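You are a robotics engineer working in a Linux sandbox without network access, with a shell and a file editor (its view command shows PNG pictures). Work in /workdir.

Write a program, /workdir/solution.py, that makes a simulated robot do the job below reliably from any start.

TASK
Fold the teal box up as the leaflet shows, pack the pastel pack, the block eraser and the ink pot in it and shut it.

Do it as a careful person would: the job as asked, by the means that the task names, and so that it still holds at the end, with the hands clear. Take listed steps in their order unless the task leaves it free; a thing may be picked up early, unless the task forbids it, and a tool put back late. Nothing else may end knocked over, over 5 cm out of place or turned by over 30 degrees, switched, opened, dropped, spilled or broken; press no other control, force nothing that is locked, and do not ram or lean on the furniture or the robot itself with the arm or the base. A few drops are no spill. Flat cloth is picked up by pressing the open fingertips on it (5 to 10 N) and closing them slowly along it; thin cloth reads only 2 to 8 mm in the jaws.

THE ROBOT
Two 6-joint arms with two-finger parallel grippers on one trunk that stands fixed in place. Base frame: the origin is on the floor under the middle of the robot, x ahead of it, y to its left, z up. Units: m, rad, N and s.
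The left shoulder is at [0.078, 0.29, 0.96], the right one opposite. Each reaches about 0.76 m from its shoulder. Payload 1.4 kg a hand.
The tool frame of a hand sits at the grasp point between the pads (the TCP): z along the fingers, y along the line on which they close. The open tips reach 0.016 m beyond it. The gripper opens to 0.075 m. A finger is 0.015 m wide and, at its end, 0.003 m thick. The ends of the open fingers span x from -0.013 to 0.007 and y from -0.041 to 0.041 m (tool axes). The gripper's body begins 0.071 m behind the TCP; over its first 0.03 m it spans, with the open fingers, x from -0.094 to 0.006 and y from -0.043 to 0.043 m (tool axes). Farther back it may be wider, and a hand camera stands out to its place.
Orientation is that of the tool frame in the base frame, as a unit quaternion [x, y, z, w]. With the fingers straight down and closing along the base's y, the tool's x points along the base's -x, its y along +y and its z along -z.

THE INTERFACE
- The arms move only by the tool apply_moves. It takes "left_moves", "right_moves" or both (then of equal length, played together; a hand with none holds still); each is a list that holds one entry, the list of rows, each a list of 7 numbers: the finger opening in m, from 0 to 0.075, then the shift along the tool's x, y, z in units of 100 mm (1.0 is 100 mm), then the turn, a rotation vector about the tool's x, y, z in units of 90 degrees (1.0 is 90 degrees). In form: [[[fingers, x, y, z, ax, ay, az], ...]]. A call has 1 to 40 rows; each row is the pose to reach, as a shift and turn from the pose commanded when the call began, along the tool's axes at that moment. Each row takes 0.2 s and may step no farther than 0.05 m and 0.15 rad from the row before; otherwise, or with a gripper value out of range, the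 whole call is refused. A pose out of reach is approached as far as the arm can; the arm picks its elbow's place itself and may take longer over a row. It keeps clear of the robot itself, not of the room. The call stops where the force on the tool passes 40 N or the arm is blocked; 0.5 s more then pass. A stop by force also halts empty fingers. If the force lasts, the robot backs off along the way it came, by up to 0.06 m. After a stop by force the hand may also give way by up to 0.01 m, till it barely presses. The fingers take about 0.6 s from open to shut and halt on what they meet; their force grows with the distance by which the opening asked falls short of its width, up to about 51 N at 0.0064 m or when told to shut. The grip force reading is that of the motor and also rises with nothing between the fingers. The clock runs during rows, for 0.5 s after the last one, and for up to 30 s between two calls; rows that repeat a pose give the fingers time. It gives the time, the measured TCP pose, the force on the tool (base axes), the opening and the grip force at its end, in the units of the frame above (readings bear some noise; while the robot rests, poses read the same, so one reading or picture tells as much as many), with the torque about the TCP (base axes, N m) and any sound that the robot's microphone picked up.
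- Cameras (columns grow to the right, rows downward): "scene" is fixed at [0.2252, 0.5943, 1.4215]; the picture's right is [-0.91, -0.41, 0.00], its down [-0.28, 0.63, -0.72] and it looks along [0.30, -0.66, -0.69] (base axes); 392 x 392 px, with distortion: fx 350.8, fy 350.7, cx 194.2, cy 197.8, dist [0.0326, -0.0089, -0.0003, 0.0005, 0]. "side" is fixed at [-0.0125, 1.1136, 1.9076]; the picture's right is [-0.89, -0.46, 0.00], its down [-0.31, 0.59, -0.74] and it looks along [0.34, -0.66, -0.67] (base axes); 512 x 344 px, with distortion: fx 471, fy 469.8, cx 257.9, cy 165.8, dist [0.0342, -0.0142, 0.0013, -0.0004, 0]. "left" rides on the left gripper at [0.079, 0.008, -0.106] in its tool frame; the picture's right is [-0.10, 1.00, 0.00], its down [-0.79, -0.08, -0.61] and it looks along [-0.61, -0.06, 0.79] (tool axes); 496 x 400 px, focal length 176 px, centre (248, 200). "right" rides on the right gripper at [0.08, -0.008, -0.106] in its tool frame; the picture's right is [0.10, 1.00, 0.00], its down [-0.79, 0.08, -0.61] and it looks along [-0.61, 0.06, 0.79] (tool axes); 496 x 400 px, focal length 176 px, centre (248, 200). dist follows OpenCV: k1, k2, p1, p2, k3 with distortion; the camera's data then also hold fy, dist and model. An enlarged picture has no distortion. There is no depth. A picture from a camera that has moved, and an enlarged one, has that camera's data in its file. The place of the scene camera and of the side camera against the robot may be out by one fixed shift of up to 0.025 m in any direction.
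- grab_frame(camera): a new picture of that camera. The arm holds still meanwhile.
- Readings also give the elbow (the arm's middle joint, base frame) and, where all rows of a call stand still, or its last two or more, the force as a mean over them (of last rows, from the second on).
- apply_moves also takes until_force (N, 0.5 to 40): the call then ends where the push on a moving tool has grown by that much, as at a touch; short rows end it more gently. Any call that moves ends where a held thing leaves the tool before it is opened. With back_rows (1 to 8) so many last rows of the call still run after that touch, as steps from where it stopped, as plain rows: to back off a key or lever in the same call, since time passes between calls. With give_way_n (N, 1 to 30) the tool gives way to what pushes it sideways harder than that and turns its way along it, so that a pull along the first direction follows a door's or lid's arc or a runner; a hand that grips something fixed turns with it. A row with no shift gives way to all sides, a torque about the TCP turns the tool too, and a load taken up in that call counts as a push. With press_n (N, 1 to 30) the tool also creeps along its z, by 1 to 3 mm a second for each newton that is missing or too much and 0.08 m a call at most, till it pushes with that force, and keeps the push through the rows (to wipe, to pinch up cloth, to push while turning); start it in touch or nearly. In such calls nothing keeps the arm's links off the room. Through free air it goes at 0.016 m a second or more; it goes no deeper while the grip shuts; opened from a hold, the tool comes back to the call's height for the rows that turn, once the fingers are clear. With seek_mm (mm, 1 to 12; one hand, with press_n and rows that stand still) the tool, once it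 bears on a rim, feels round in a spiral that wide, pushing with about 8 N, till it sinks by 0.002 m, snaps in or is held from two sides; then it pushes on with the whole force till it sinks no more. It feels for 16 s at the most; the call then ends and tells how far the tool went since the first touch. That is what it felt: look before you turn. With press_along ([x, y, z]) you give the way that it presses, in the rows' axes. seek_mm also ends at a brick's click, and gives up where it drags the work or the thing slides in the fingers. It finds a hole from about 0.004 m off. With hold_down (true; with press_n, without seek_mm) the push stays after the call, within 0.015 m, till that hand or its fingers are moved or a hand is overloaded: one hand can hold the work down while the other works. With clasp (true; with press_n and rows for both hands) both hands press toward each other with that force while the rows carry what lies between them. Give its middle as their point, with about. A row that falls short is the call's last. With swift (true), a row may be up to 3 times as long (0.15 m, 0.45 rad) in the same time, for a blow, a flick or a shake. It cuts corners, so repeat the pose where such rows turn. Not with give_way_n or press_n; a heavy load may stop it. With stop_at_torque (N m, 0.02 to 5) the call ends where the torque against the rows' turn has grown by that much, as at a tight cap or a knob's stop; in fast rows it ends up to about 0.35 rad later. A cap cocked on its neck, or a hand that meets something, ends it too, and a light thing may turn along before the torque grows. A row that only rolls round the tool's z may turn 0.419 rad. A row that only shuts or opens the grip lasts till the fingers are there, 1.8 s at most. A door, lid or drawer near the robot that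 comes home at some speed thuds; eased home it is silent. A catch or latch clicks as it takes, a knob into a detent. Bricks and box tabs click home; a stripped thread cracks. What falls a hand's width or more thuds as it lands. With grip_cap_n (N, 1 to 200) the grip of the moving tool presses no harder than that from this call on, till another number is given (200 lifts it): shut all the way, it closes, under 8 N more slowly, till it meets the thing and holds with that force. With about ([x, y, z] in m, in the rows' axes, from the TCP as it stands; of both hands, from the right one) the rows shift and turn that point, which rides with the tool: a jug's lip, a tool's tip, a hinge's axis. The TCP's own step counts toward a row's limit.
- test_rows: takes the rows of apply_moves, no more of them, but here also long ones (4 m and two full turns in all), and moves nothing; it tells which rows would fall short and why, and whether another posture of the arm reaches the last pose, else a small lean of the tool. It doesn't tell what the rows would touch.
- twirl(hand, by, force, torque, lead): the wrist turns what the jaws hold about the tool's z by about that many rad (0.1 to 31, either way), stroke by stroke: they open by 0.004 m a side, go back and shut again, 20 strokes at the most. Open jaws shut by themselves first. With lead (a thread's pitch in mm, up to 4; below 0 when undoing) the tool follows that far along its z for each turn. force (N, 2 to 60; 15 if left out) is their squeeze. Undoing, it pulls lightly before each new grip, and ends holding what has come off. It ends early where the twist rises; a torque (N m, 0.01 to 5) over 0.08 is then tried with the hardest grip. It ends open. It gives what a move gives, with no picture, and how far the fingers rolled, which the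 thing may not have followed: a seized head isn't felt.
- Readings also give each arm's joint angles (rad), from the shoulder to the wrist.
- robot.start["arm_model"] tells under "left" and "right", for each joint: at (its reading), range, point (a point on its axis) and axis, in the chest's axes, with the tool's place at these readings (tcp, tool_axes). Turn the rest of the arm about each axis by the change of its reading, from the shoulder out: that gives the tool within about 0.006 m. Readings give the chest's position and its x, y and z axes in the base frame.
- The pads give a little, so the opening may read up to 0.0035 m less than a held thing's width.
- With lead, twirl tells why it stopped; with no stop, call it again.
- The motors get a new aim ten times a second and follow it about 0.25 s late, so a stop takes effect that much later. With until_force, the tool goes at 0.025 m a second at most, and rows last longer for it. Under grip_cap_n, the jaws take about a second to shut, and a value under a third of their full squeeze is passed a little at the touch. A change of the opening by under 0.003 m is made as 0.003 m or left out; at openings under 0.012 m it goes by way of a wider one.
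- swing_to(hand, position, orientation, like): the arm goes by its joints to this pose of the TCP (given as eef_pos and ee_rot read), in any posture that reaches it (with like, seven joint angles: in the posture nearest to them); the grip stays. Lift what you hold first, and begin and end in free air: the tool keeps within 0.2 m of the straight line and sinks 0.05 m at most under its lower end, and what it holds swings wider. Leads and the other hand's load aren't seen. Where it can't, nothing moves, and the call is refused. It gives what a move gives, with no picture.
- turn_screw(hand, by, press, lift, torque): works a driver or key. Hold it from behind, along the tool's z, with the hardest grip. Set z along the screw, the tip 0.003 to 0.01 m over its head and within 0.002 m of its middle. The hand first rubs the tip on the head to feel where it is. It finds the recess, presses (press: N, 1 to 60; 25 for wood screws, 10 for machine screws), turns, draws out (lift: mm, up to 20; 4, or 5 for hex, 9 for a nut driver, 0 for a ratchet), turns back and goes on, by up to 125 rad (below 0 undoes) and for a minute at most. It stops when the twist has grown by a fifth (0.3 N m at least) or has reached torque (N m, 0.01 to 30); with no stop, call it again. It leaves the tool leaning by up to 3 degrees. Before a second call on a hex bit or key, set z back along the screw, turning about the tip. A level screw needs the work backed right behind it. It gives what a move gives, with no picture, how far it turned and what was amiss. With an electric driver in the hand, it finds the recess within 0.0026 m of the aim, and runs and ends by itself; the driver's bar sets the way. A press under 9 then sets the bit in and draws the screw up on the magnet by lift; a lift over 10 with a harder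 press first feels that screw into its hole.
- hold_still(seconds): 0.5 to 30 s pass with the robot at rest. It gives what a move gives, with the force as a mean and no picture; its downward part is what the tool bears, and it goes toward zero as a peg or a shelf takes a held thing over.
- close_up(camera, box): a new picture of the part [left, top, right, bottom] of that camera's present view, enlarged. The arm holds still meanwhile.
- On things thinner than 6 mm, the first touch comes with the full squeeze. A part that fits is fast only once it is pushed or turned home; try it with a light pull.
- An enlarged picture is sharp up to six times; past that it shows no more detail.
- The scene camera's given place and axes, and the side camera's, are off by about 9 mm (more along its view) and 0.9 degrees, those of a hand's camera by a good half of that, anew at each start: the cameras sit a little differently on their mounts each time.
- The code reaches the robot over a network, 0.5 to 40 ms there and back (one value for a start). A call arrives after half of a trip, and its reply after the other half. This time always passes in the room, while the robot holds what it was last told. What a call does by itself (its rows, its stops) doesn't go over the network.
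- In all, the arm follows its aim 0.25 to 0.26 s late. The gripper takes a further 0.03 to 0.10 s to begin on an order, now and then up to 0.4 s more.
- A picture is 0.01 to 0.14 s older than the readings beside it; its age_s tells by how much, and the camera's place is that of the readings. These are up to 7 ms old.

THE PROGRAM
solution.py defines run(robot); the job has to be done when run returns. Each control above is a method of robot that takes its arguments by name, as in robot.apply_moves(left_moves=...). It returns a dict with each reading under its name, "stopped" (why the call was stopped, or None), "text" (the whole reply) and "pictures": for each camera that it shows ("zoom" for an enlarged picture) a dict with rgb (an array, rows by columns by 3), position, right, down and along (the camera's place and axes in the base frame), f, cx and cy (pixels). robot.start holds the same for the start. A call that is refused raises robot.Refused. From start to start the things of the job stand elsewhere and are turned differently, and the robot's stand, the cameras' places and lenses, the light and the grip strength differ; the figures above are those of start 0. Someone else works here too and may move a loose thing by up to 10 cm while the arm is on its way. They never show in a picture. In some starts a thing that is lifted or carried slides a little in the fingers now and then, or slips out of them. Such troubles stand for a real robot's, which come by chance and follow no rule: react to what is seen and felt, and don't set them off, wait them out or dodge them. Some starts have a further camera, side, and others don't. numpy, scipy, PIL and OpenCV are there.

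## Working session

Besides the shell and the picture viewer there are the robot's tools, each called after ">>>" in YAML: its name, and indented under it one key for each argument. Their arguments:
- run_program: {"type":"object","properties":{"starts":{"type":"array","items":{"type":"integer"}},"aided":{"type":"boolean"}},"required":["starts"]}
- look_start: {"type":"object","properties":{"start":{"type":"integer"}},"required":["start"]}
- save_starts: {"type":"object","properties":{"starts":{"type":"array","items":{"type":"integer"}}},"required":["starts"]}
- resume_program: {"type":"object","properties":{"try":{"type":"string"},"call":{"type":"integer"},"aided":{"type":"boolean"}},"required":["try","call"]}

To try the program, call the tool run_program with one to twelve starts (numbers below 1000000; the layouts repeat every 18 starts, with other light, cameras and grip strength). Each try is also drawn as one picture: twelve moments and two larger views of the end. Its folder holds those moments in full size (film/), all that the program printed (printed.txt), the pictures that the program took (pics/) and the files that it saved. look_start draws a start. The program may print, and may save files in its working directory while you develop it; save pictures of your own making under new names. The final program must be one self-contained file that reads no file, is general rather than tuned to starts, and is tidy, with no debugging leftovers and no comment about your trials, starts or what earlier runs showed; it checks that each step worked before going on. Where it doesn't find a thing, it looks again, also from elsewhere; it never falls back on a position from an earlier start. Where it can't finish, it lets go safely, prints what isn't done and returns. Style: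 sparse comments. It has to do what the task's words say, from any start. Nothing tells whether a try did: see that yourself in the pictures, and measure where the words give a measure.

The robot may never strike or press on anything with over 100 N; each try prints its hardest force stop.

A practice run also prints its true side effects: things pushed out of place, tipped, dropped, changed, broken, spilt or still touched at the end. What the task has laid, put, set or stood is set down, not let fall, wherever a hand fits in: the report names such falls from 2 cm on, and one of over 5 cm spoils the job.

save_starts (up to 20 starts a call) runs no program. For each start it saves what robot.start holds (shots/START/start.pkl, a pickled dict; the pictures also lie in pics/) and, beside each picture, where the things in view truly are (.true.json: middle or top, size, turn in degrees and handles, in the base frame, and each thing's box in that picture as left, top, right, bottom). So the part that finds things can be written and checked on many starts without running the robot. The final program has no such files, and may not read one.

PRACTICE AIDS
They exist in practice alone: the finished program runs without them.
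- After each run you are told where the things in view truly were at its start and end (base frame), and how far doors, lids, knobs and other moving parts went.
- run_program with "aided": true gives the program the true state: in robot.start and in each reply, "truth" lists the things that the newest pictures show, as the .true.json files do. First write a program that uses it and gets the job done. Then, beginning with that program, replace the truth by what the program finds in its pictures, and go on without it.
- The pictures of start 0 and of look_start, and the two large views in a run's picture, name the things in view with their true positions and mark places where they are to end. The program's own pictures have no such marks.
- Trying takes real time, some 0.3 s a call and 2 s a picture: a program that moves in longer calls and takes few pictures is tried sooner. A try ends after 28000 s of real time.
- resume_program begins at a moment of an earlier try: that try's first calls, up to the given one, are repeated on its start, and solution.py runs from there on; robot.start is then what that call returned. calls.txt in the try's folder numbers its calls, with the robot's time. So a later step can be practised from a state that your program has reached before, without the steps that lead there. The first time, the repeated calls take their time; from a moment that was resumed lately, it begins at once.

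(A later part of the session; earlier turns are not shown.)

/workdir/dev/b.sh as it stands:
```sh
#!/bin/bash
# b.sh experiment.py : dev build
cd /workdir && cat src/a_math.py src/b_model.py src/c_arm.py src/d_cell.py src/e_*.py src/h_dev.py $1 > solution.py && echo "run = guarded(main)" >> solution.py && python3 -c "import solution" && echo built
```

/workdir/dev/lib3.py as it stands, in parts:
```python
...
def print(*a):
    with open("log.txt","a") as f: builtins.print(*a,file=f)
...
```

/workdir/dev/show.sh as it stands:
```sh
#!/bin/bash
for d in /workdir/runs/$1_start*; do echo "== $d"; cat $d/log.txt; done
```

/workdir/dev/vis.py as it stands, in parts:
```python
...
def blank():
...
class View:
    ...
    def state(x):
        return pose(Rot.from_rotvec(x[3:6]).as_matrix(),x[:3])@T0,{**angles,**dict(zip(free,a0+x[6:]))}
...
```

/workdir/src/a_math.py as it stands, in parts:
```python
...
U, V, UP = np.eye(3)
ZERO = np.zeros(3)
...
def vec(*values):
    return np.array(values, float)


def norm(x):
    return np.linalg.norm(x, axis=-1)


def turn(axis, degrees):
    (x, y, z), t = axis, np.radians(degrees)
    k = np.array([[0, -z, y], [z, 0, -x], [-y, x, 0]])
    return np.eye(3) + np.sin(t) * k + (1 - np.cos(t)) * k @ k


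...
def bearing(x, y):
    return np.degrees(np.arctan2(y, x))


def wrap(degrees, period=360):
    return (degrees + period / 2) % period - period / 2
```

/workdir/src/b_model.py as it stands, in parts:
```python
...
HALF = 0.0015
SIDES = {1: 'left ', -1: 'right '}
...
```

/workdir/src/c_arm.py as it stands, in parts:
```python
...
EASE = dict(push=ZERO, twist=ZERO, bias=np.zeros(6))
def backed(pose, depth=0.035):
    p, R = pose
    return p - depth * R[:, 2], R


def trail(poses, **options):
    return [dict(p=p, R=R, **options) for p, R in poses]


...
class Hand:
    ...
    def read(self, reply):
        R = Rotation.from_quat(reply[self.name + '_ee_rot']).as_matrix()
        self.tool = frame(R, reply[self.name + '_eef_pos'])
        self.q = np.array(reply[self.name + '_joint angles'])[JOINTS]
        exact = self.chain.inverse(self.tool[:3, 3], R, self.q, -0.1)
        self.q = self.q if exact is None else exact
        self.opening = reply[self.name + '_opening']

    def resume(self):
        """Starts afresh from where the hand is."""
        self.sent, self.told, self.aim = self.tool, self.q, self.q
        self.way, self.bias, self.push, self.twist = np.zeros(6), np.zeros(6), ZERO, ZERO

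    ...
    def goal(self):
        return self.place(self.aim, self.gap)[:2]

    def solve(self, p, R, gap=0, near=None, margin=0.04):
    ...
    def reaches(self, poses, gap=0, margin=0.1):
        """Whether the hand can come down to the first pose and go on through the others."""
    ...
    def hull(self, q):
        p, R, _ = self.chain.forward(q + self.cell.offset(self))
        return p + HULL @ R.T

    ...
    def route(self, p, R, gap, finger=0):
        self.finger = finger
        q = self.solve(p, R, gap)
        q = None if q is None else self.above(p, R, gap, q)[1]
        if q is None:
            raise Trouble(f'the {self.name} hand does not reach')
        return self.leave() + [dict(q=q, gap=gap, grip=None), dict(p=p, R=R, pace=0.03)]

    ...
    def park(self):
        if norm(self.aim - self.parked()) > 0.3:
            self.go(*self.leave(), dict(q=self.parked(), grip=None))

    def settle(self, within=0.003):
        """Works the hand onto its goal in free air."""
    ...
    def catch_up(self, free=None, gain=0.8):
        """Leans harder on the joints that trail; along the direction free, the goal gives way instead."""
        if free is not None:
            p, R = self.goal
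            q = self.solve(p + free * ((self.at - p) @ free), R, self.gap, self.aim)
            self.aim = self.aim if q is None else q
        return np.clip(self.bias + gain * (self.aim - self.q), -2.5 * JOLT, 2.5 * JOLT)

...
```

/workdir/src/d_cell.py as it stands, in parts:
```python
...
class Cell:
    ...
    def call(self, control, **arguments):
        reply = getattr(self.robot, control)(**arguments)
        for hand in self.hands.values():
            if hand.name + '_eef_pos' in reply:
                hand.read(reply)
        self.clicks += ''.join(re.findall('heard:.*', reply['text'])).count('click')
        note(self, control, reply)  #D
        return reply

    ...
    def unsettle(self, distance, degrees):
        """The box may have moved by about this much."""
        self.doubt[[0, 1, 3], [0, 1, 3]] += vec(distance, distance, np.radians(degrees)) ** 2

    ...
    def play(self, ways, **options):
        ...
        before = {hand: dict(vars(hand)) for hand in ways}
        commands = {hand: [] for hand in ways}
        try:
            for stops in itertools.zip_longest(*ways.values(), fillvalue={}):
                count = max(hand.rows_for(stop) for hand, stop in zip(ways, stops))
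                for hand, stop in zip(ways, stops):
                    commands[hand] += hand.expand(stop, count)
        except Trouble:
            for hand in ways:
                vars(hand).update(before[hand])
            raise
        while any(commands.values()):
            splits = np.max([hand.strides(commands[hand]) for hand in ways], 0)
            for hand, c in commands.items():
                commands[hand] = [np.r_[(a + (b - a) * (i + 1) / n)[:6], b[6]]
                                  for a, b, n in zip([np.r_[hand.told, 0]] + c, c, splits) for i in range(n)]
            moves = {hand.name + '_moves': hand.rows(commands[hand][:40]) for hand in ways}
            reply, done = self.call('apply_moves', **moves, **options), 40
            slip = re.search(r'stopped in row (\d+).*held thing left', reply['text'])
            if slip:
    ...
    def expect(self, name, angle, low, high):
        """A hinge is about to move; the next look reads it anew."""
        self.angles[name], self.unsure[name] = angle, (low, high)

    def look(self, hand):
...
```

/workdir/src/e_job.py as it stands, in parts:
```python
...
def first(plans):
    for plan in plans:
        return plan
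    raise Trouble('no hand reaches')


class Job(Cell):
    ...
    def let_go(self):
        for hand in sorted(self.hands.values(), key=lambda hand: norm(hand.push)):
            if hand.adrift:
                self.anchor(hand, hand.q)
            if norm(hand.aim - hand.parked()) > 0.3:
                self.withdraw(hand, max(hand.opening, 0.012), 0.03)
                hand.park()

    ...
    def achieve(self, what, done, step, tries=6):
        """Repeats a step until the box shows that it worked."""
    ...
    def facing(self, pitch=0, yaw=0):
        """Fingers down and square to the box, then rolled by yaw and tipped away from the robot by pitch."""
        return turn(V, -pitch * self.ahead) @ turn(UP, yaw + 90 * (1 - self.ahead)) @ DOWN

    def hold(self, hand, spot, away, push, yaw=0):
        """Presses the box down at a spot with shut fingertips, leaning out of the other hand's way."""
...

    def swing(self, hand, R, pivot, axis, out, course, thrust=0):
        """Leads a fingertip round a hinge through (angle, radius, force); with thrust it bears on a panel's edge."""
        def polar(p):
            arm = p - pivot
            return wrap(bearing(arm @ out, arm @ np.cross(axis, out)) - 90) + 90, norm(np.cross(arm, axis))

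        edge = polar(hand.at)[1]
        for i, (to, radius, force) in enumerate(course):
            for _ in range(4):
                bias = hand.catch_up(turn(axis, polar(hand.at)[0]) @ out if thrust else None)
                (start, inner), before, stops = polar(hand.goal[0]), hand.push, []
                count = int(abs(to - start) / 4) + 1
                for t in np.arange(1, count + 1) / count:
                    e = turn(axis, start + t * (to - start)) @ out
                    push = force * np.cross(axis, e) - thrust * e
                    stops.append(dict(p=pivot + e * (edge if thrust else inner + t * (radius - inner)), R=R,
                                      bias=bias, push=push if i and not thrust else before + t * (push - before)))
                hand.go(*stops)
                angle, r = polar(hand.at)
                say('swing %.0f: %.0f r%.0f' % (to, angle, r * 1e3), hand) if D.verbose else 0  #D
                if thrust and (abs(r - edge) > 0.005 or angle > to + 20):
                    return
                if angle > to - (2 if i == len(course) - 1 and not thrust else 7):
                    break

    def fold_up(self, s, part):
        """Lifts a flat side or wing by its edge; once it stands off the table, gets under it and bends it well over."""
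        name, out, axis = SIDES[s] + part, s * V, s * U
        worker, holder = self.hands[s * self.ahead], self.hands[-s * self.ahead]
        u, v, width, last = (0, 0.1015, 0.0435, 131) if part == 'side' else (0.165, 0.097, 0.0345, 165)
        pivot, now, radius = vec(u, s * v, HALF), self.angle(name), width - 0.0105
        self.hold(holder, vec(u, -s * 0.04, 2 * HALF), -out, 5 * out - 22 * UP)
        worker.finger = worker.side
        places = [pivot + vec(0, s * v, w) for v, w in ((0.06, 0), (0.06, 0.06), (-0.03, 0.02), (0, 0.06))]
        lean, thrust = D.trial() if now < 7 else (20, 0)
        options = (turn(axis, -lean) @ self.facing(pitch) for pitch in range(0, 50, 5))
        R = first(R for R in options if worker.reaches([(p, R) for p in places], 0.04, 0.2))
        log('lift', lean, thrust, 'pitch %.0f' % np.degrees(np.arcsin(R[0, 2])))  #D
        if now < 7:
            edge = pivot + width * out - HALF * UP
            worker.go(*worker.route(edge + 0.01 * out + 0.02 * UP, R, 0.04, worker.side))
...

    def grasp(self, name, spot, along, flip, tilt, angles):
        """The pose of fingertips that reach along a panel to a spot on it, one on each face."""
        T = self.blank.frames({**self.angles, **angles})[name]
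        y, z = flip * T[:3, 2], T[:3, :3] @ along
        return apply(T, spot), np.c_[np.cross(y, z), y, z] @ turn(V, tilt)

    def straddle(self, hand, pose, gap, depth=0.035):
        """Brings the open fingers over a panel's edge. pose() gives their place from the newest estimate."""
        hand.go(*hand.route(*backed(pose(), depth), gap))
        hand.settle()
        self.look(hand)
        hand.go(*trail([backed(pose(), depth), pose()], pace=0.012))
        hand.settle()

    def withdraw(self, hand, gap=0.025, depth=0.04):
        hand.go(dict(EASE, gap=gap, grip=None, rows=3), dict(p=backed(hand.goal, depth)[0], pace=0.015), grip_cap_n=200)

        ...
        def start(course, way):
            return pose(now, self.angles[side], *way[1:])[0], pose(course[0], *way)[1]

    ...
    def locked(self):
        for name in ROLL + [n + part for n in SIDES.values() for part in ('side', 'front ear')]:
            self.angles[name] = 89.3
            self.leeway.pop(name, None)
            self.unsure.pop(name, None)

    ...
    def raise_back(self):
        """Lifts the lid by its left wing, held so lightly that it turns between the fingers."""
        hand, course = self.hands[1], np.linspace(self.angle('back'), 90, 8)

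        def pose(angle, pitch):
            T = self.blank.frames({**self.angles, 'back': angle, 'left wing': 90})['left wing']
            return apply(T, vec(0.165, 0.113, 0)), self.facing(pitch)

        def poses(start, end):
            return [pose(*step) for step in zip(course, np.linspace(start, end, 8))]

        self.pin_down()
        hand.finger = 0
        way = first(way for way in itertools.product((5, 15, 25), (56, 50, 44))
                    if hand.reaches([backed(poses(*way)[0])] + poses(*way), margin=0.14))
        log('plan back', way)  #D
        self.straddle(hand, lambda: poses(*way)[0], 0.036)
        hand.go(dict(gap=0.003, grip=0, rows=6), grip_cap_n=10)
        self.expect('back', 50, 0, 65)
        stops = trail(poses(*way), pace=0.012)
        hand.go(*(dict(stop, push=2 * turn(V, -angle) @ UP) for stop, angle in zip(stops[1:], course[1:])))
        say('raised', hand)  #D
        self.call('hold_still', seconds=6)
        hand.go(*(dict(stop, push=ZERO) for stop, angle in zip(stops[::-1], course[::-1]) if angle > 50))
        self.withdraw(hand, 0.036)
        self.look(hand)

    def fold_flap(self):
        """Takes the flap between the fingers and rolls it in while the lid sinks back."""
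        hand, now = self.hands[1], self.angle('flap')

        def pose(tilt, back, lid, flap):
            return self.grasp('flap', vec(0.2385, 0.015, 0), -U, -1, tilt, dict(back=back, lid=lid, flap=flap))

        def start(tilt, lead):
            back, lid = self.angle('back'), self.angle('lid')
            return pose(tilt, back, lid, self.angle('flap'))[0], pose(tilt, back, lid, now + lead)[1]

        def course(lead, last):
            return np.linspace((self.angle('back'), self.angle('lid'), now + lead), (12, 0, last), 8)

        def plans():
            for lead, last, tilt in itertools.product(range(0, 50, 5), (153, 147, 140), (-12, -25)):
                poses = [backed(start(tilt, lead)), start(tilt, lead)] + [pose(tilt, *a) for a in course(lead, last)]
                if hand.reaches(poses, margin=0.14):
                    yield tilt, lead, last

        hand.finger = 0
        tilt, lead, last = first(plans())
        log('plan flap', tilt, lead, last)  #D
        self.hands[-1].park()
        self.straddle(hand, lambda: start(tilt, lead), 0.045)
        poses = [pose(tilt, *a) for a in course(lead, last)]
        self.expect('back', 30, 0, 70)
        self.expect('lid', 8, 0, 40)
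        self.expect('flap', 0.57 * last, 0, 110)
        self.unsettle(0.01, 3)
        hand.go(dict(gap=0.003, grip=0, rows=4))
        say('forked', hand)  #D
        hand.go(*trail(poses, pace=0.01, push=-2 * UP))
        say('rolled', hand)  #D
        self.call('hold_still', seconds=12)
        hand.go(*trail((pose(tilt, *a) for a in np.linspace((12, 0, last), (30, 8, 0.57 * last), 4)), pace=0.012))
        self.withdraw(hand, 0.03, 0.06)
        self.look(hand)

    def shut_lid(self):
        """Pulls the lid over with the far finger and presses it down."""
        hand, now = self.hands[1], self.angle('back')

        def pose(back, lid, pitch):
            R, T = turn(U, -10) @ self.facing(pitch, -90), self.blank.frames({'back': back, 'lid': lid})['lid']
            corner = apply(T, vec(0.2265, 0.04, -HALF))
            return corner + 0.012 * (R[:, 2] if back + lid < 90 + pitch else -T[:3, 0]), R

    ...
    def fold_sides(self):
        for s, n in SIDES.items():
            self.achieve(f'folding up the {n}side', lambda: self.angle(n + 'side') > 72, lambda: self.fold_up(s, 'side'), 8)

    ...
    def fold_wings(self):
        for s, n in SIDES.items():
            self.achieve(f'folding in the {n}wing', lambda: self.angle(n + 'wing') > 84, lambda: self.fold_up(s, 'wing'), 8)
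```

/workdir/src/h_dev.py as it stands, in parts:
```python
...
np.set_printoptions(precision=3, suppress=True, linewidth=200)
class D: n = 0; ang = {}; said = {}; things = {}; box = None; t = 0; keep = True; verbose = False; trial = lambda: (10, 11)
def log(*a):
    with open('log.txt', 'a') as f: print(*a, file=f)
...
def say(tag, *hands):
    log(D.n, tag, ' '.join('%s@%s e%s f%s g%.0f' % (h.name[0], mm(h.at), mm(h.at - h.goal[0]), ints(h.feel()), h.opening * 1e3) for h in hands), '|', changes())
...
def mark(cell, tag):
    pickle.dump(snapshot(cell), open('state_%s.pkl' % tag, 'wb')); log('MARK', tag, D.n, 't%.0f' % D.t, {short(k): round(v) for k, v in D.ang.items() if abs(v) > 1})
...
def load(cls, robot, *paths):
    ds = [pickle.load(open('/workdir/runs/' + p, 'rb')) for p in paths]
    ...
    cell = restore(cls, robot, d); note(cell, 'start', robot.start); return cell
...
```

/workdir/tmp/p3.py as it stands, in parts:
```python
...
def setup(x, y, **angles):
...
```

```bash
cd /workdir; cat > tmp/p7.py <<'E'
from p3 import *
def test(x, y, yaw, s, back0, flip, tilt, backs):
    j = setup(x, y, back=back0); j.state[3] = np.radians(yaw); j.state[4:] = 0
    h = j.hands[s]; h.finger = 0
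    def pose(back, flap): return j.grasp('flap', vec(0.241, s*0.068, 0), -s*V, flip, tilt, dict(back=back, lid=0, flap=flap))
    out = []
    q = None
    for back, flap in zip(np.interp(np.linspace(0, 1, 9), [0, .3, 1], [back0, *backs]), np.linspace(0, 160, 9)):
        p, R = pose(back, flap)
        q = h.solve(p, R, 0, q, 0.1)
        if q is None: out.append('x'); break
        out.append('%d:%d' % (flap, (h.hull(q)[:, 2].min() - 0.74) * 1e3)); last = q
    return ' '.join(out), (np.degrees(last).round() if len(out) > 1 else '')
for x, y, yaw in (0.357, 0.118, 0), (0.357, 0.118, -15), (0.357, 0.118, -30), (0.357, 0.03, -15):
    print('==', x, y, yaw)
    for flip in 1, -1:
        for tilt in -15, 0, 15:
            for backs in (41, 41), (60, 41), (60, 20):
                r = test(x, y, yaw, -1, 41, flip, tilt, backs)
                if len(r[0]) > 12: print(flip, tilt, backs, *r)
E
cd tmp; python3 p7.py; python3 - <<'E'
import pickle,numpy as np
s=pickle.load(open('/workdir/shots/0/start.pkl','rb'))
for k in 'range','axis','point','at': print(k, np.round(s['arm_model']['right'][k],3).tolist())
print(s['arm_model']['right']['tcp'])
E
```

```text
== 0.357 0.118 0
1 0 (41, 41) 0:33 20:20 40:18 60:18 80:21 100:35 120:56 140:53 160:18 [  21.   71.   96.  -77.   21. -111.]
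1 0 (60, 41) 0:33 20:34 40:48 60:51 80:55 100:65 120:71 140:53 160:18 [  21.   71.   96.  -77.   21. -111.]
1 0 (60, 20) 0:33 20:34 40:48 60:47 80:40 100:36 120:33 140:26 160:4 [ 20.  79.  84. -73.  20. -90.]
== 0.357 0.118 -15
1 0 (41, 41) 0:33 20:20 40:18 60:18 80:21 x [ 20.  51. 118. -79.  35. -31.]
1 0 (60, 41) 0:33 20:34 40:48 60:51 80:55 x [ 23.  45. 127. -82.  38. -45.]
1 0 (60, 20) 0:33 20:34 40:48 60:47 80:40 x [ 21.  47. 123. -81.  36. -39.]
1 15 (41, 41) 0:53 20:47 40:49 60:48 80:48 100:54 x [ 26.  42. 127. -67.  54. -59.]
1 15 (60, 41) 0:53 20:63 40:78 60:78 80:77 100:79 x [ 30.  40. 133. -74.  58. -66.]
1 15 (60, 20) 0:53 20:63 40:78 60:75 80:64 100:55 120:47 x [ 26.  51. 125. -78.  55. -70.]
== 0.357 0.118 -30
1 15 (41, 41) 0:53 20:47 40:49 60:48 80:48 100:54 x [ 31.  38. 142. -80.  73. -55.]
1 15 (60, 41) 0:53 20:63 40:78 60:78 80:77 x [ 35.  27. 145. -71.  76. -48.]
1 15 (60, 20) 0:53 20:63 40:78 60:75 80:64 100:55 x [ 32.  38. 142. -80.  74. -55.]
== 0.357 0.03 -15
1 0 (41, 41) 0:33 20:20 40:18 60:18 x [  6.  49. 119. -78.  21. -11.]
1 0 (60, 41) 0:33 20:34 40:48 60:51 x [  9.  40. 133. -82.  24. -28.]
1 0 (60, 20) 0:33 20:34 40:48 60:47 x [  9.  41. 131. -82.  24. -26.]
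1 15 (41, 41) 0:53 20:47 40:49 60:48 80:48 100:54 x [ 13.  39. 134. -69.  41. -63.]
1 15 (60, 41) 0:53 20:63 40:78 60:78 80:77 100:79 x [ 16.  37. 141. -78.  44. -69.]
1 15 (60, 20) 0:53 20:63 40:78 60:75 80:64 100:55 120:47 x [ 13.  49. 133. -82.  42. -72.]
range [[-2.583, 3.019], [-1.536, 2.059], [0.0, 0.0], [0.035, 3.054], [-1.536, 1.536], [0.035, 3.107], [-2.059, 2.059]]
axis [[0.0, 0.0, 1.0], [-0.466, 0.885, 0.0], [0.0, 0.0, 0.0], [-0.466, 0.885, 0.0], [-0.466, 0.885, 0.0], [-0.885, -0.466, 0.003], [-0.008, 0.009, -1.0]]
point [[0.06, -0.3, -0.041], [0.078, -0.291, 0.0], [0.078, -0.291, 0.0], [0.12, -0.268, 0.26], [0.342, -0.151, 0.278], [0.377, -0.133, 0.204], [0.342, -0.151, 0.169]]
at [0.485, 0.181, 0.0, 1.557, 1.407, 1.559, 0.476]
[0.2967, -0.1503, 0.0382]
```

```bash
cd /workdir/tmp; cat > p7.py <<'E'
from p3 import *
J = setup(0.3, 0.1); J.state[4:] = 0
def test(x, y, yaw, s, back0, flip, tilt, backs):
    j = J; j.state[[0, 1, 3]] = x, y, np.radians(yaw)
    h = j.hands[s]; h.finger = 0
    def pose(back, flap): return j.grasp('flap', vec(0.241, s*0.068, 0), -s*V, flip, tilt, dict(back=back, lid=0, flap=flap))
    q = None; low = 1; marg = 9
    for back, flap in zip(np.interp(np.linspace(0, 1, 9), [0, .3, .6, 1], [back0, backs[0], *backs]), np.linspace(0, 158, 9)):
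        p, R = pose(back, flap)
        q = h.solve(p, R, 0, q, 0.0)
        if q is None: return -1, 0, flap
        low = min(low, h.hull(q)[:, 2].min() - 0.74); marg = min(marg, (q - h.chain.limits[:, 0]).min(), (h.chain.limits[:, 1] - q).min())
    return marg, low, flap
for x, y, yaw in itertools.product((0.33, 0.36, 0.39), (0.04, 0.11, 0.18), (-8, 0, 10, 20)):
    res = [(*test(x, y, yaw, -1, 41, 1, tilt, backs), tilt, backs) for tilt in (0, 8, 15, 25) for backs in ((55, 41), (55, 30), (45, 20))]
    b = max(res, key=lambda r: min(r[0] / 0.15, r[1] / 0.03))
    print(x, y, yaw, 'margin %.2f low %.0f last %.0f' % (b[0], b[1] * 1e3, b[2]), b[3:])
E
python3 p7.py
```

```text
0.33 0.04 -8 margin -1.00 low 0 last 99 (0, (55, 41))
0.33 0.04 0 margin 0.05 low 15 last 158 (0, (55, 30))
0.33 0.04 10 margin -1.00 low 0 last 0 (0, (55, 41))
0.33 0.04 20 margin -1.00 low 0 last 0 (0, (55, 41))
0.33 0.11 -8 margin 0.00 low 5 last 158 (0, (45, 20))
0.33 0.11 0 margin 0.10 low 22 last 158 (0, (55, 41))
0.33 0.11 10 margin -1.00 low 0 last 0 (0, (55, 41))
0.33 0.11 20 margin -1.00 low 0 last 0 (0, (55, 41))
0.33 0.18 -8 margin 0.09 low 15 last 158 (0, (55, 30))
0.33 0.18 0 margin 0.16 low 22 last 158 (0, (55, 41))
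0.33 0.18 10 margin -1.00 low 0 last 0 (0, (55, 41))
0.33 0.18 20 margin -1.00 low 0 last 0 (0, (55, 41))
0.36 0.04 -8 margin 0.04 low 5 last 158 (0, (45, 20))
0.36 0.04 0 margin 0.13 low 22 last 158 (0, (55, 41))
0.36 0.04 10 margin -1.00 low 0 last 0 (0, (55, 41))
0.36 0.04 20 margin -1.00 low 0 last 0 (0, (55, 41))
0.36 0.11 -8 margin 0.08 low 15 last 158 (0, (55, 30))
0.36 0.11 0 margin 0.16 low 22 last 158 (0, (55, 41))
0.36 0.11 10 margin -1.00 low 0 last 0 (0, (55, 41))
0.36 0.11 20 margin -1.00 low 0 last 0 (0, (55, 41))
0.36 0.18 -8 margin 0.16 low 22 last 158 (0, (55, 41))
0.36 0.18 0 margin 0.16 low 22 last 158 (0, (55, 41))
0.36 0.18 10 margin -1.00 low 0 last 0 (0, (55, 41))
0.36 0.18 20 margin -1.00 low 0 last 0 (0, (55, 41))
0.39 0.04 -8 margin 0.09 low 22 last 158 (0, (55, 41))
0.39 0.04 0 margin -1.00 low 0 last 0 (0, (55, 41))
0.39 0.04 10 margin -1.00 low 0 last 0 (0, (55, 41))
0.39 0.04 20 margin -1.00 low 0 last 0 (0, (55, 41))
0.39 0.11 -8 margin 0.16 low 22 last 158 (0, (55, 41))
0.39 0.11 0 margin 0.16 low 22 last 158 (0, (55, 41))
0.39 0.11 10 margin -1.00 low 0 last 0 (0, (55, 41))
0.39 0.11 20 margin -1.00 low 0 last 0 (0, (55, 41))
0.39 0.18 -8 margin 0.16 low 22 last 158 (0, (55, 41))
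0.39 0.18 0 margin -1.00 low 0 last 0 (0, (55, 41))
0.39 0.18 10 margin -1.00 low 0 last 0 (0, (55, 41))
0.39 0.18 20 margin -1.00 low 0 last 0 (0, (55, 41))
```

```bash
cd /workdir
python3 - <<'E'
import re
p='/workdir/src/e_job.py'; s=open(p).read()
a=s.index('    def swing(self'); b=s.index('    def grasp(self')
new='''    def swing(self, hand, R, pivot, axis, out, course, thrust=0):
        """Leads a fingertip round a hinge through (angle, radius, force); with thrust it bears on a panel's edge."""
        def polar(p):
            arm = p - pivot
            return wrap(bearing(arm @ out, arm @ np.cross(axis, out)) - 90) + 90, norm(np.cross(arm, axis))

        edge = polar(hand.at)[1]
        for i, (to, radius, force) in enumerate(course):
            for more in range(4):
                bias = hand.catch_up(turn(axis, polar(hand.at)[0]) @ out if thrust else None)
                (start, inner), before, stops = polar(hand.goal[0]), hand.push, []
                count = int(abs(to - start) / 4) + 1
                for t in np.arange(1, count + 1) / count:
                    e = turn(axis, start + t * (to - start)) @ out
                    push = (force + more * thrust / 11) * np.cross(axis, e) - thrust * e
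                    stops.append(dict(p=pivot + e * (edge if thrust else inner + t * (radius - inner)), R=R,
                                      bias=bias, push=push if i and not thrust else before + t * (push - before)))
                hand.go(*stops)
                angle, r = polar(hand.at)
                say('swing %.0f: %.0f r%.0f' % (to, angle, r * 1e3), hand) if D.verbose else 0  #D
                if thrust and (abs(r - edge) > 0.005 or angle > to + 20):
                    return
                if angle > to - (2 if i == len(course) - 1 and not thrust else 7):
                    break

    def fold_up(self, name):
        """Lifts a flat panel by its edge; once it stands off the table, gets under it and bends it well over."""
        axis, now, part = self.blank.axis[name], self.angle(name), name.split()[-1]
        out = np.cross(UP, axis)
        out *= np.sign(out @ self.blank.pivot[name])
        width, last, stiff = {'side': (0.0435, 131, 1), 'wing': (0.0345, 160, 1.1), 'flap': (0.032, 168, 1.7)}[part]
        pivot, radius, s = self.blank.pivot[name] + HALF * UP, width - 0.0105, round(out @ V) or 1
        worker, holder = self.hands[s * self.ahead], self.hands[-s * self.ahead]
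        lean, thrust = D.trial(part) if now < 7 else (20, 0)
        spot = vec(min(pivot[0], 0.165), -s * 0.045, 2 * HALF)
        self.hold(holder, spot, -s * V, (5 * out - 22 * UP) if part != 'flap' else 9 * out - 27 * UP)
        worker.finger, gap = (0, 0) if part == 'flap' else (worker.side, 0.04)
        if part == 'flap':
            pivot, lean = pivot + vec(0.0065, 0.055, 0.002), 28
        places = [pivot + a * out + w * UP for a, w in ((width + 0.016, 0), (width + 0.016, 0.05), (-0.03, 0.02), (0, 0.06))]
        options = (turn(U, -s * lean) @ self.facing(pitch) for pitch in range(0, 50, 3))
        R = first(R for R in options if worker.reaches([(p, R) for p in places], gap, 0.18))
        log('lift', name, lean, thrust, 'pitch %.0f' % np.degrees(np.arcsin(R[0, 2])))  #D
        if now < 7:
            edge = pivot + width * out - HALF * UP
            worker.go(*worker.route(edge + 0.01 * out + 0.02 * UP, R, gap, worker.finger))
            worker.settle()
            self.look(worker)
            self.expect(name, 12, 0, 110)
            worker.go(dict(p=edge + 0.008 * out, R=R, pace=0.01), dict(push=-5 * UP, rows=2),
                      dict(p=edge - 0.004 * out, pace=0.004), dict(push=-5 * UP - thrust * out, rows=3),
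                      dict(push=-thrust * out))
            say('edge', worker) if D.verbose else 0  #D
            course = [(angle, 0, force * stiff) for angle, force in ((10, 3.2), (22, 4.5), (34, 3.5), (44, 3.5))]
            self.swing(worker, R, pivot, axis, out, course, thrust)
            worker.go(dict(push=ZERO), dict(EASE, p=pivot + (width + 0.007) * out + 0.05 * UP, pace=0.01))
        else:
            start = max(0, now - 35)
            self.expect(name, 0.58 * last, 0, 115)
            worker.go(*worker.route(pivot + (width + 0.016) * out + 0.04 * UP, R, gap, worker.finger),
                      dict(p=pivot + turn(axis, start) @ out * (width + 0.013), push=-2 * UP * (start == 0), pace=0.015),
                      dict(p=pivot + turn(axis, start) @ out * (radius + 0.003), pace=0.006), dict(push=-2.5 * out))
            course = [(angle, radius, 2.5 * stiff) for angle in (35, 75, 110, last - 6, last) if angle > start + 15]
            self.swing(worker, R, pivot, axis, out, course)
            say('over', worker)  #D
            self.call('hold_still', seconds=12)
            worker.go(EASE, dict(p=pivot + 0.02 * out + 0.055 * UP, pace=0.01))
        self.look(holder)

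'''
s=s[:a]+new+s[b:]
s=s.replace("lambda: self.fold_up(s, 'side'), 8)","lambda: self.fold_up(n + 'side'), 8)").replace("lambda: self.fold_up(s, 'wing'), 8)","lambda: self.fold_up(n + 'wing'), 8)")
s=s.replace("""        self.expect('back', 50, 0, 65)
        stops""","""        self.expect('back', 45, 0, 65)
        self.expect('left wing', 92, 75, 110)
        self.unsettle(0.005, 2)
        stops""")
a=s.index('    def fold_flap(self'); b=s.index('    def shut_lid(self')
open('/workdir/dev/old_fold_flap.py','w').write(s[a:b])
s=s[:a]+s[b:]
open(p,'w').write(s)
p='/workdir/src/h_dev.py'; s=open(p).read()
s=s.replace("trial = lambda: (10, 11)","trial = lambda part: {'side': (10, 11), 'wing': (15, 12), 'flap': (0, 18)}[part]")
open(p,'w').write(s)
E
cat > dev/x5.py <<'E'
def main(robot):
    j = load(Job, robot, '037_start0/state_front.pkl')
    j.locked()
    D.verbose = True
    thrusts = iter([17, 21, 17, 24, 21, 21])
    D.trial = lambda part: {'side': (10, 11), 'wing': (15, 12)}.get(part) or (0, next(thrusts))
    j.achieve('flap', lambda: j.angle('flap') > 97, lambda: j.fold_up('flap'), 6)
    D.verbose = False
    for s in -1, 1:
        j.achieve('wing', lambda: j.angle(SIDES[s] + 'wing') > 86, lambda: j.fold_up(SIDES[s] + 'wing'), 8)
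    for h in j.hands.values(): h.park()
    mark(j, 'wings')
    j.raise_back()
    mark(j, 'lid')
    j.shut_lid()
    j.let_go()
    j.call('hold_still', seconds=10)
    mark(j, 'shut')
E
dev/b.sh dev/x5.py; cat > tmp/p8.py <<'E'
from p3 import *
for x, y in (0.33, 0.11), (0.357, 0.118), (0.37, 0.05), (0.357, 0.18):
    print('==', x, y)
    j = setup(x, y, **{'left wing': 0, 'right wing': 0, 'back': 0})
    j.hold = lambda *a: None
    def go(*a, **k): raise Stop
    for h in j.hands.values(): h.go = go
    for f, a in (j.fold_up, ['flap']), (j.fold_up, ['left wing']), (j.fold_up, ['right wing']):
        try: f(*a)
        except Stop: pass
        except Trouble as e: print(a, e)
    j.angles.update(back=41, flap=100)
    try: j.shut_lid()
    except Stop: print('shut ok')
    except Trouble as e: print('shut', e)
E
cd tmp; python3 p8.py
```

```text
built
== 0.33 0.11
lift flap 28 18 pitch 15
lift left wing 15 12 pitch 0
lift right wing 15 12 pitch 9
shut ok
== 0.357 0.118
lift flap 28 18 pitch 21
lift left wing 15 12 pitch 0
lift right wing 15 12 pitch 18
shut ok
== 0.37 0.05
lift flap 28 18 pitch 24
lift left wing 15 12 pitch 3
lift right wing 15 12 pitch 12
shut the left hand does not reach
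== 0.357 0.18
lift flap 28 18 pitch 21
lift left wing 15 12 pitch 0
lift right wing 15 12 pitch 27
shut ok
```

>>> resume_program:
  try: "037_start0"
  call: 187
  aided: true

```text
start 0: the program ran to its end; ended at 436 s after 22 calls; force stops 1, the hardest at 40 N; side effects: none; picture: runs/039_start0/film.png
truly, at the start (base frame, m): teal box middle [0.411, 0.104, 0.741], turned -85.0 degrees; pastel pack middle [0.433, -0.11, 0.748], turned -36.0 degrees; teal box inside top [0.413, 0.104, 0.743], turned -85.0 degrees; block eraser middle [0.319, -0.12, 0.748], turned 38.0 degrees; ink pot middle [0.638, -0.056, 0.755], turned 167.0 degrees; teal box wall top middle [0.301, 0.094, 0.741], turned to -0.0 degrees (shut 90.0, open 0.0); teal box front wall middle [0.326, 0.096, 0.741], turned to -0.0 degrees (shut 90.0, open 0.0); teal box inner wall middle [0.276, 0.092, 0.741], turned to 0.0 degrees (shut 90.0, open 0.0); teal box left front ear middle [0.313, 0.219, 0.741], turned to -0.0 degrees (shut 90.0, open 0.0); teal box right front ear middle [0.334, -0.026, 0.741], turned to -0.0 degrees (shut 90.0, open 0.0); teal box left side middle [0.4, 0.227, 0.741], turned to 0.0 degrees (shut 90.0, open 0.0); teal box right side middle [0.422, -0.019, 0.741], turned to 0.0 degrees (shut 90.0, open 0.0); teal box back wall middle [0.496, 0.111, 0.741], turned to -0.0 degrees (shut 90.0, open 0.0); teal box left back ear middle [0.485, 0.234, 0.741], turned to 0.0 degrees (shut 90.0, open 0.0); teal box right back ear middle [0.506, -0.011, 0.741], turned to 0.0 degrees (shut 90.0, open 0.0); teal box lid middle [0.577, 0.118, 0.741], turned to -0.0 degrees (shut 90.0, open 0.0)
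truly, at the end (base frame, m): teal box middle [0.358, 0.084, 0.742], turned -79.0 degrees; teal box inside top [0.36, 0.084, 0.743], turned -79.0 degrees; block eraser middle [0.319, -0.12, 0.748], turned 38.0 degrees; ink pot middle [0.638, -0.056, 0.755], turned 167.0 degrees; teal box lid middle [0.521, 0.117, 0.742], turned to 0.0 degrees (shut 90.0, open 0.0); teal box lid flap middle [0.595, 0.132, 0.742], turned to 0.1 degrees (shut 90.0, open 0.0); teal box right lid wing middle [0.546, 0.007, 0.742], turned to 0.2 degrees (shut 90.0, open 0.0); teal box left lid wing middle [0.501, 0.228, 0.742], turned to 0.3 degrees (shut 90.0, open 0.0); teal box back wall middle [0.442, 0.101, 0.742], turned to -0.0 degrees (shut 90.0, open 0.0); teal box right back ear middle [0.435, 0.021, 0.763], turned to 84.0 degrees (shut 90.0, open 0.0); teal box left back ear middle [0.405, 0.173, 0.763], turned to 83.8 degrees (shut 90.0, open 0.0); teal box left side middle [0.338, 0.184, 0.763], turned to 88.6 degrees (shut 90.0, open 0.0); teal box inner wall middle [0.302, 0.073, 0.765], turned to 98.9 degrees (shut 90.0, open 0.0); teal box wall top middle [0.298, 0.072, 0.785], turned to 80.0 degrees (shut 90.0, open 0.0); teal box front wall middle [0.295, 0.071, 0.763], turned to 89.4 degrees (shut 90.0, open 0.0); folded red t-shirt middle [0.445, 0.42, 0.771], turned -89.0 degrees
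truly, parts that move: teal box wall top turns from 90 (shut) to 0 (open) degrees: -0 at the start, -0 to 80 on the way, 80 at the end; teal box front wall turns from 90 (shut) to 0 (open) degrees: -0 at the start, -0 to 89.4 on the way, 89.4 at the end; teal box inner wall turns from 90 (shut) to 0 (open) degrees: 0 at the start, 0 to 98.9 on the way, 98.9 at the end; teal box left front ear turns from 90 (shut) to 0 (open) degrees: -0 at the start, -0 to -0 on the way, -0 at the end; teal box right front ear turns from 90 (shut) to 0 (open) degrees: -0 at the start, -0 to -0 on the way, -0 at the end; teal box left side turns from 90 (shut) to 0 (open) degrees: 0 at the start, 0 to 88.6 on the way, 88.6 at the end; teal box right side turns from 90 (shut) to 0 (open) degrees: 0 at the start, 0 to 89.3 on the way, 89.2 at the end; teal box back wall turns from 90 (shut) to 0 (open) degrees: -0 at the start, -0.1 to -0 on the way, -0 at the end
```

```bash
cd /workdir; dev/show.sh 039
```

```text
== /workdir/runs/039_start0
  settle r 14.0 -10,0,-40,23,-1,-2 1,1,1,-1,-1,1
  settle r 7.2 -3,-1,-19,9,1,0 -1,1,-1,1,-1,1
  settle r 6.7 -1,-7,36,-22,0,0 -1,1,-1,1,-1,1
193 look r 126 0.93 top 89(80) inner 89(99) | box 0.357 0.118 3 t0 top 80 front 89 inner 99 LFE 90 RFE 90 LS 89 RS 89 LBE 84 RBE 84
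194 hold r@165,-51,-6 e0,-6,-9 f8,0,-25 g0 | box 0.357 0.118 2 t0
lift flap 28 17 pitch 21
  settle l 3.1 -2,1,8,-19,1,6 1,1,1,-1,-1,1
  settle l 1.8 0,-3,5,4,1,4 -1,1,1,-1,-1,1
197 look l 81 0.94 top 89(80) inner 89(99) | box 0.357 0.118 3 t0
198 edge l@224,48,2 e-36,-7,0 f-11,-1,-4 g0 | box 0.354 0.110 5 t0
200 swing 10: 183 r79 l@152,46,-1 e-87,-9,-6 f-3,-2,-5 g0 | box 0.351 0.104 7 t0
202 look r 94 0.78 top 89(80) inner 89(99) | box 0.357 0.107 5 t0
lift flap 28 21 pitch 21
  settle l 5.8 -1,4,-12,-13,0,1 -1,1,1,-1,-1,-1
  settle l 4.9 -2,-5,13,10,-1,0 -1,1,-1,-1,-1,-1
  settle l 6.6 -1,-4,-14,10,1,2 -1,-1,1,1,-1,-1
207 look l 81 0.92 top 89(80) inner 89(99) | box 0.357 0.107 6 t0
   >> 208 stopped in row 15 (right hand): the force on the tool passed its limit at 40 N (the readings are from after the stop); the commanded pose is now the measured one
208 !! flap: a move was cut short  | box 0.354 0.082 12 t0
   >> 209 left hand out of reach, approached as far as the arm can: row 1 (row 1: the arm can't take that pose from this posture; short by 0.0 m and 0.105 rad)
TROUBLE a move was cut short 209 box 0.358 0.084 11 t0
```

View /workdir/runs/039_start0/film.png

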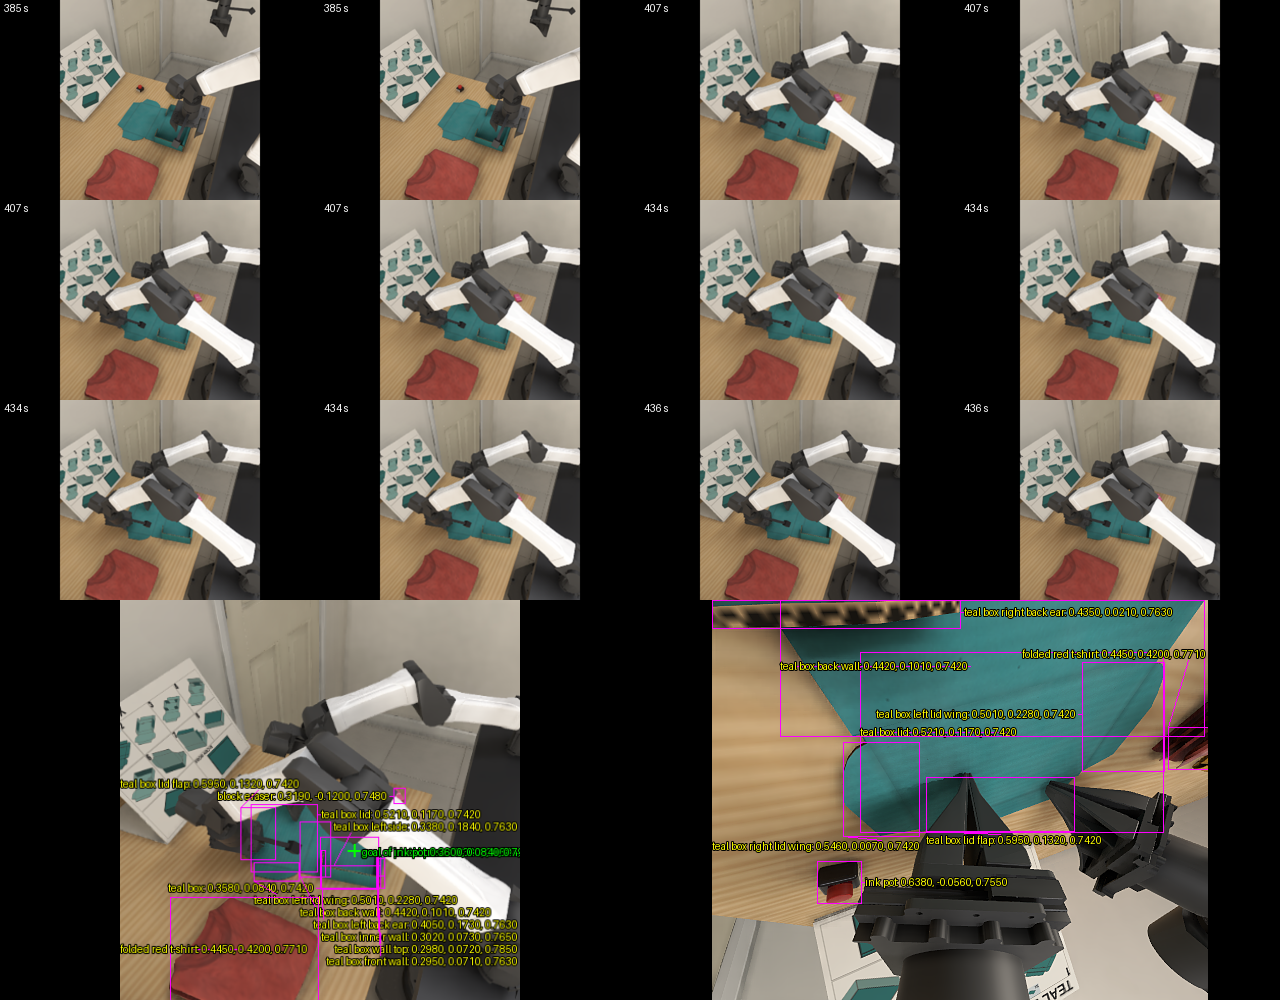

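```bash
cd /workdir
python3 - <<'E'
p='/workdir/src/e_job.py'; s=open(p).read()
a=s.index('    def shut_lid(self')
new='''    def fold_flap(self):
        """Takes the flap between the fingers and rolls it in while the lid sinks back."""
        hand, now = self.hands[1], self.angle('flap')

        def pose(tilt, back, lid, flap):
            depth = 0.233 + 0.006 * np.clip((flap - 90) / 60, 0, 1)
            return self.grasp('flap', vec(depth, 0.015, 0), -U, -1, tilt, dict(back=back, lid=lid, flap=flap))

        def start(tilt, lead):
            back, lid = self.angle('back'), self.angle('lid')
            return pose(tilt, back, lid, self.angle('flap'))[0], pose(tilt, back, lid, now + lead)[1]

        def course(lead, last):
            return np.linspace((self.angle('back'), self.angle('lid'), now + lead), (12, 0, last), 8)

        def plans():
            for lead, last, tilt in itertools.product(range(0, 60, 4), (153, 147, 140), (-12, -25, -35)):
                poses = [backed(start(tilt, lead)), start(tilt, lead)] + [pose(tilt, *a) for a in course(lead, last)]
                if hand.reaches(poses, margin=0.12):
                    yield tilt, lead, last

        hand.finger = 0
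        tilt, lead, last = first(plans())
        log('plan flap', tilt, lead, last)  #D
        self.hands[-1].park()
        self.straddle(hand, lambda: start(tilt, lead), 0.065)
        poses = [pose(tilt, *a) for a in course(lead, last)]
        self.expect('back', 30, 0, 70)
        self.expect('lid', 8, 0, 40)
        self.expect('flap', 0.57 * last, 0, 110)
        self.unsettle(0.01, 3)
        say('straddled', hand)  #D
        hand.go(dict(gap=0.004, rows=8, push=-2 * UP))
        say('forked', hand)  #D
        for part in poses[:3], poses[3:6], poses[6:]:
            hand.go(*trail(part, pace=0.01))
            say('rolled', hand)  #D
        self.call('hold_still', seconds=12)
        hand.go(*trail((pose(tilt, *a) for a in np.linspace((12, 0, last), (30, 8, 0.57 * last), 4)), pace=0.012))
        self.withdraw(hand, 0.03, 0.06)
        self.look(hand)

'''
s=s[:a]+new+s[a:]
s=s.replace("""        say('raised', hand)  #D
        self.call('hold_still', seconds=6)""","""        say('raised', hand)  #D
        self.call('hold_still', seconds=12)""")
s=s.replace("course = self.hands[1], np.linspace(self.angle('back'), 90, 8)","course = self.hands[1], np.linspace(self.angle('back'), 94, 8)")
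open(p,'w').write(s)
p='/workdir/src/d_cell.py'; s=open(p).read()
s=s.replace("""                for hand in ways:
                    hand.resume()
                    hand.adrift = not reply['stopped']
""","""                for hand in self.hands.values():
                    hand.resume()
                    hand.adrift = True
""")
open(p,'w').write(s)
E
cat > dev/x5.py <<'E'
def main(robot):
    j = load(Job, robot, '037_start0/state_front.pkl')
    j.locked()
    D.verbose = True
    for s in -1, 1:
        j.achieve('wing', lambda: j.angle(SIDES[s] + 'wing') > 86, lambda: j.fold_up(SIDES[s] + 'wing'), 8)
    D.verbose = False
    for h in j.hands.values(): h.park()
    mark(j, 'wings')
    j.raise_back()
    mark(j, 'lid')
    j.fold_flap()
    mark(j, 'flap')
    j.shut_lid()
    j.let_go()
    j.call('hold_still', seconds=10)
    mark(j, 'shut')
E
dev/b.sh dev/x5.py; cat > tmp/p8.py <<'E'
from p3 import *
for x, y in (0.33, 0.11), (0.357, 0.118), (0.357, 0.18):
    print('==', x, y)
    for back in 41, 48:
        j = setup(x, y, back=back)
        try: j.fold_flap()
        except Stop: pass
        except Trouble as e: print(e)
E
cd tmp; time python3 p8.py
```

```text
built
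== 0.33 0.11
plan flap -35 44 147
plan flap -35 36 147
== 0.357 0.118
plan flap -35 48 147
plan flap -35 40 147
== 0.357 0.18
plan flap -35 48 147
plan flap -12 44 147
real	0m7.448s
user	0m7.416s
sys	0m0.024s
```

```bash
cd /workdir; ls runs | tail -3; grep -n "def fold_flap\|def shut_lid\|def main" solution.py; tail -22 solution.py
```

```text
037_start0
038_start0
039_start0
1141:    def fold_flap(self):
1183:    def shut_lid(self):
1302:def main(robot):
        except Trouble as e: log('TROUBLE', e, D.n, changes())
        except Exception:
            import traceback; log(traceback.format_exc()[-900:])
    return run
def main(robot):
    j = load(Job, robot, '037_start0/state_front.pkl')
    j.locked()
    D.verbose = True
    for s in -1, 1:
        j.achieve('wing', lambda: j.angle(SIDES[s] + 'wing') > 86, lambda: j.fold_up(SIDES[s] + 'wing'), 8)
    D.verbose = False
    for h in j.hands.values(): h.park()
    mark(j, 'wings')
    j.raise_back()
    mark(j, 'lid')
    j.fold_flap()
    mark(j, 'flap')
    j.shut_lid()
    j.let_go()
    j.call('hold_still', seconds=10)
    mark(j, 'shut')
run = guarded(main)
```

>>> resume_program:
  try: "037_start0"
  call: 187
  aided: true

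```text
start 0: the program ran to its end; ended at 547 s after 95 calls; force stops 0; side effects: kit box lid is still touched; picture: runs/040_start0/film.png
truly, at the start (base frame, m): teal box middle [0.411, 0.104, 0.741], turned -85.0 degrees; pastel pack middle [0.433, -0.11, 0.748], turned -36.0 degrees; teal box inside top [0.413, 0.104, 0.743], turned -85.0 degrees; block eraser middle [0.319, -0.12, 0.748], turned 38.0 degrees; ink pot middle [0.638, -0.056, 0.755], turned 167.0 degrees; teal box wall top middle [0.301, 0.094, 0.741], turned to -0.0 degrees (shut 90.0, open 0.0); teal box front wall middle [0.326, 0.096, 0.741], turned to -0.0 degrees (shut 90.0, open 0.0); teal box inner wall middle [0.276, 0.092, 0.741], turned to 0.0 degrees (shut 90.0, open 0.0); teal box left front ear middle [0.313, 0.219, 0.741], turned to -0.0 degrees (shut 90.0, open 0.0); teal box right front ear middle [0.334, -0.026, 0.741], turned to -0.0 degrees (shut 90.0, open 0.0); teal box left side middle [0.4, 0.227, 0.741], turned to 0.0 degrees (shut 90.0, open 0.0); teal box right side middle [0.422, -0.019, 0.741], turned to 0.0 degrees (shut 90.0, open 0.0); teal box back wall middle [0.496, 0.111, 0.741], turned to -0.0 degrees (shut 90.0, open 0.0); teal box left back ear middle [0.485, 0.234, 0.741], turned to 0.0 degrees (shut 90.0, open 0.0); teal box right back ear middle [0.506, -0.011, 0.741], turned to 0.0 degrees (shut 90.0, open 0.0); teal box lid middle [0.577, 0.118, 0.741], turned to -0.0 degrees (shut 90.0, open 0.0)
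truly, at the end (base frame, m): teal box middle [0.36, 0.118, 0.742], turned -86.0 degrees; pastel pack middle [0.433, -0.11, 0.748], turned -36.0 degrees; teal box inside top [0.361, 0.118, 0.743], turned -86.0 degrees; block eraser middle [0.319, -0.12, 0.748], turned 38.0 degrees; ink pot middle [0.638, -0.056, 0.755], turned 167.0 degrees; teal box lid middle [0.526, 0.13, 0.741], turned to 0.0 degrees (shut 90.0, open 0.0); teal box left lid wing middle [0.52, 0.243, 0.742], turned to 0.1 degrees (shut 90.0, open 0.0); teal box right lid wing middle [0.536, 0.018, 0.742], turned to 0.0 degrees (shut 90.0, open 0.0); teal box lid flap middle [0.602, 0.135, 0.741], turned to 0.1 degrees (shut 90.0, open 0.0); teal box back wall middle [0.445, 0.124, 0.741], turned to -0.0 degrees (shut 90.0, open 0.0); teal box left back ear middle [0.417, 0.2, 0.763], turned to 83.8 degrees (shut 90.0, open 0.0); teal box right back ear middle [0.428, 0.045, 0.763], turned to 84.0 degrees (shut 90.0, open 0.0); teal box right side middle [0.367, 0.017, 0.763], turned to 89.2 degrees (shut 90.0, open 0.0); teal box left side middle [0.353, 0.22, 0.763], turned to 88.6 degrees (shut 90.0, open 0.0); teal box wall top middle [0.299, 0.114, 0.785], turned to 80.0 degrees (shut 90.0, open 0.0); teal box front wall middle [0.296, 0.114, 0.763], turned to 89.4 degrees (shut 90.0, open 0.0)
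truly, parts that move: teal box wall top turns from 90 (shut) to 0 (open) degrees: -0 at the start, -0 to 80 on the way, 80 at the end; teal box front wall turns from 90 (shut) to 0 (open) degrees: -0 at the start, -0 to 89.4 on the way, 89.4 at the end; teal box inner wall turns from 90 (shut) to 0 (open) degrees: 0 at the start, 0 to 98.9 on the way, 98.9 at the end; teal box left front ear turns from 90 (shut) to 0 (open) degrees: -0 at the start, -0 to -0 on the way, -0 at the end; teal box right front ear turns from 90 (shut) to 0 (open) degrees: -0 at the start, -0 to -0 on the way, -0 at the end; teal box left side turns from 90 (shut) to 0 (open) degrees: 0 at the start, 0 to 88.6 on the way, 88.6 at the end; teal box right side turns from 90 (shut) to 0 (open) degrees: 0 at the start, 0 to 89.3 on the way, 89.2 at the end; teal box back wall turns from 90 (shut) to 0 (open) degrees: -0 at the start, -0.1 to -0 on the way, -0 at the end
```

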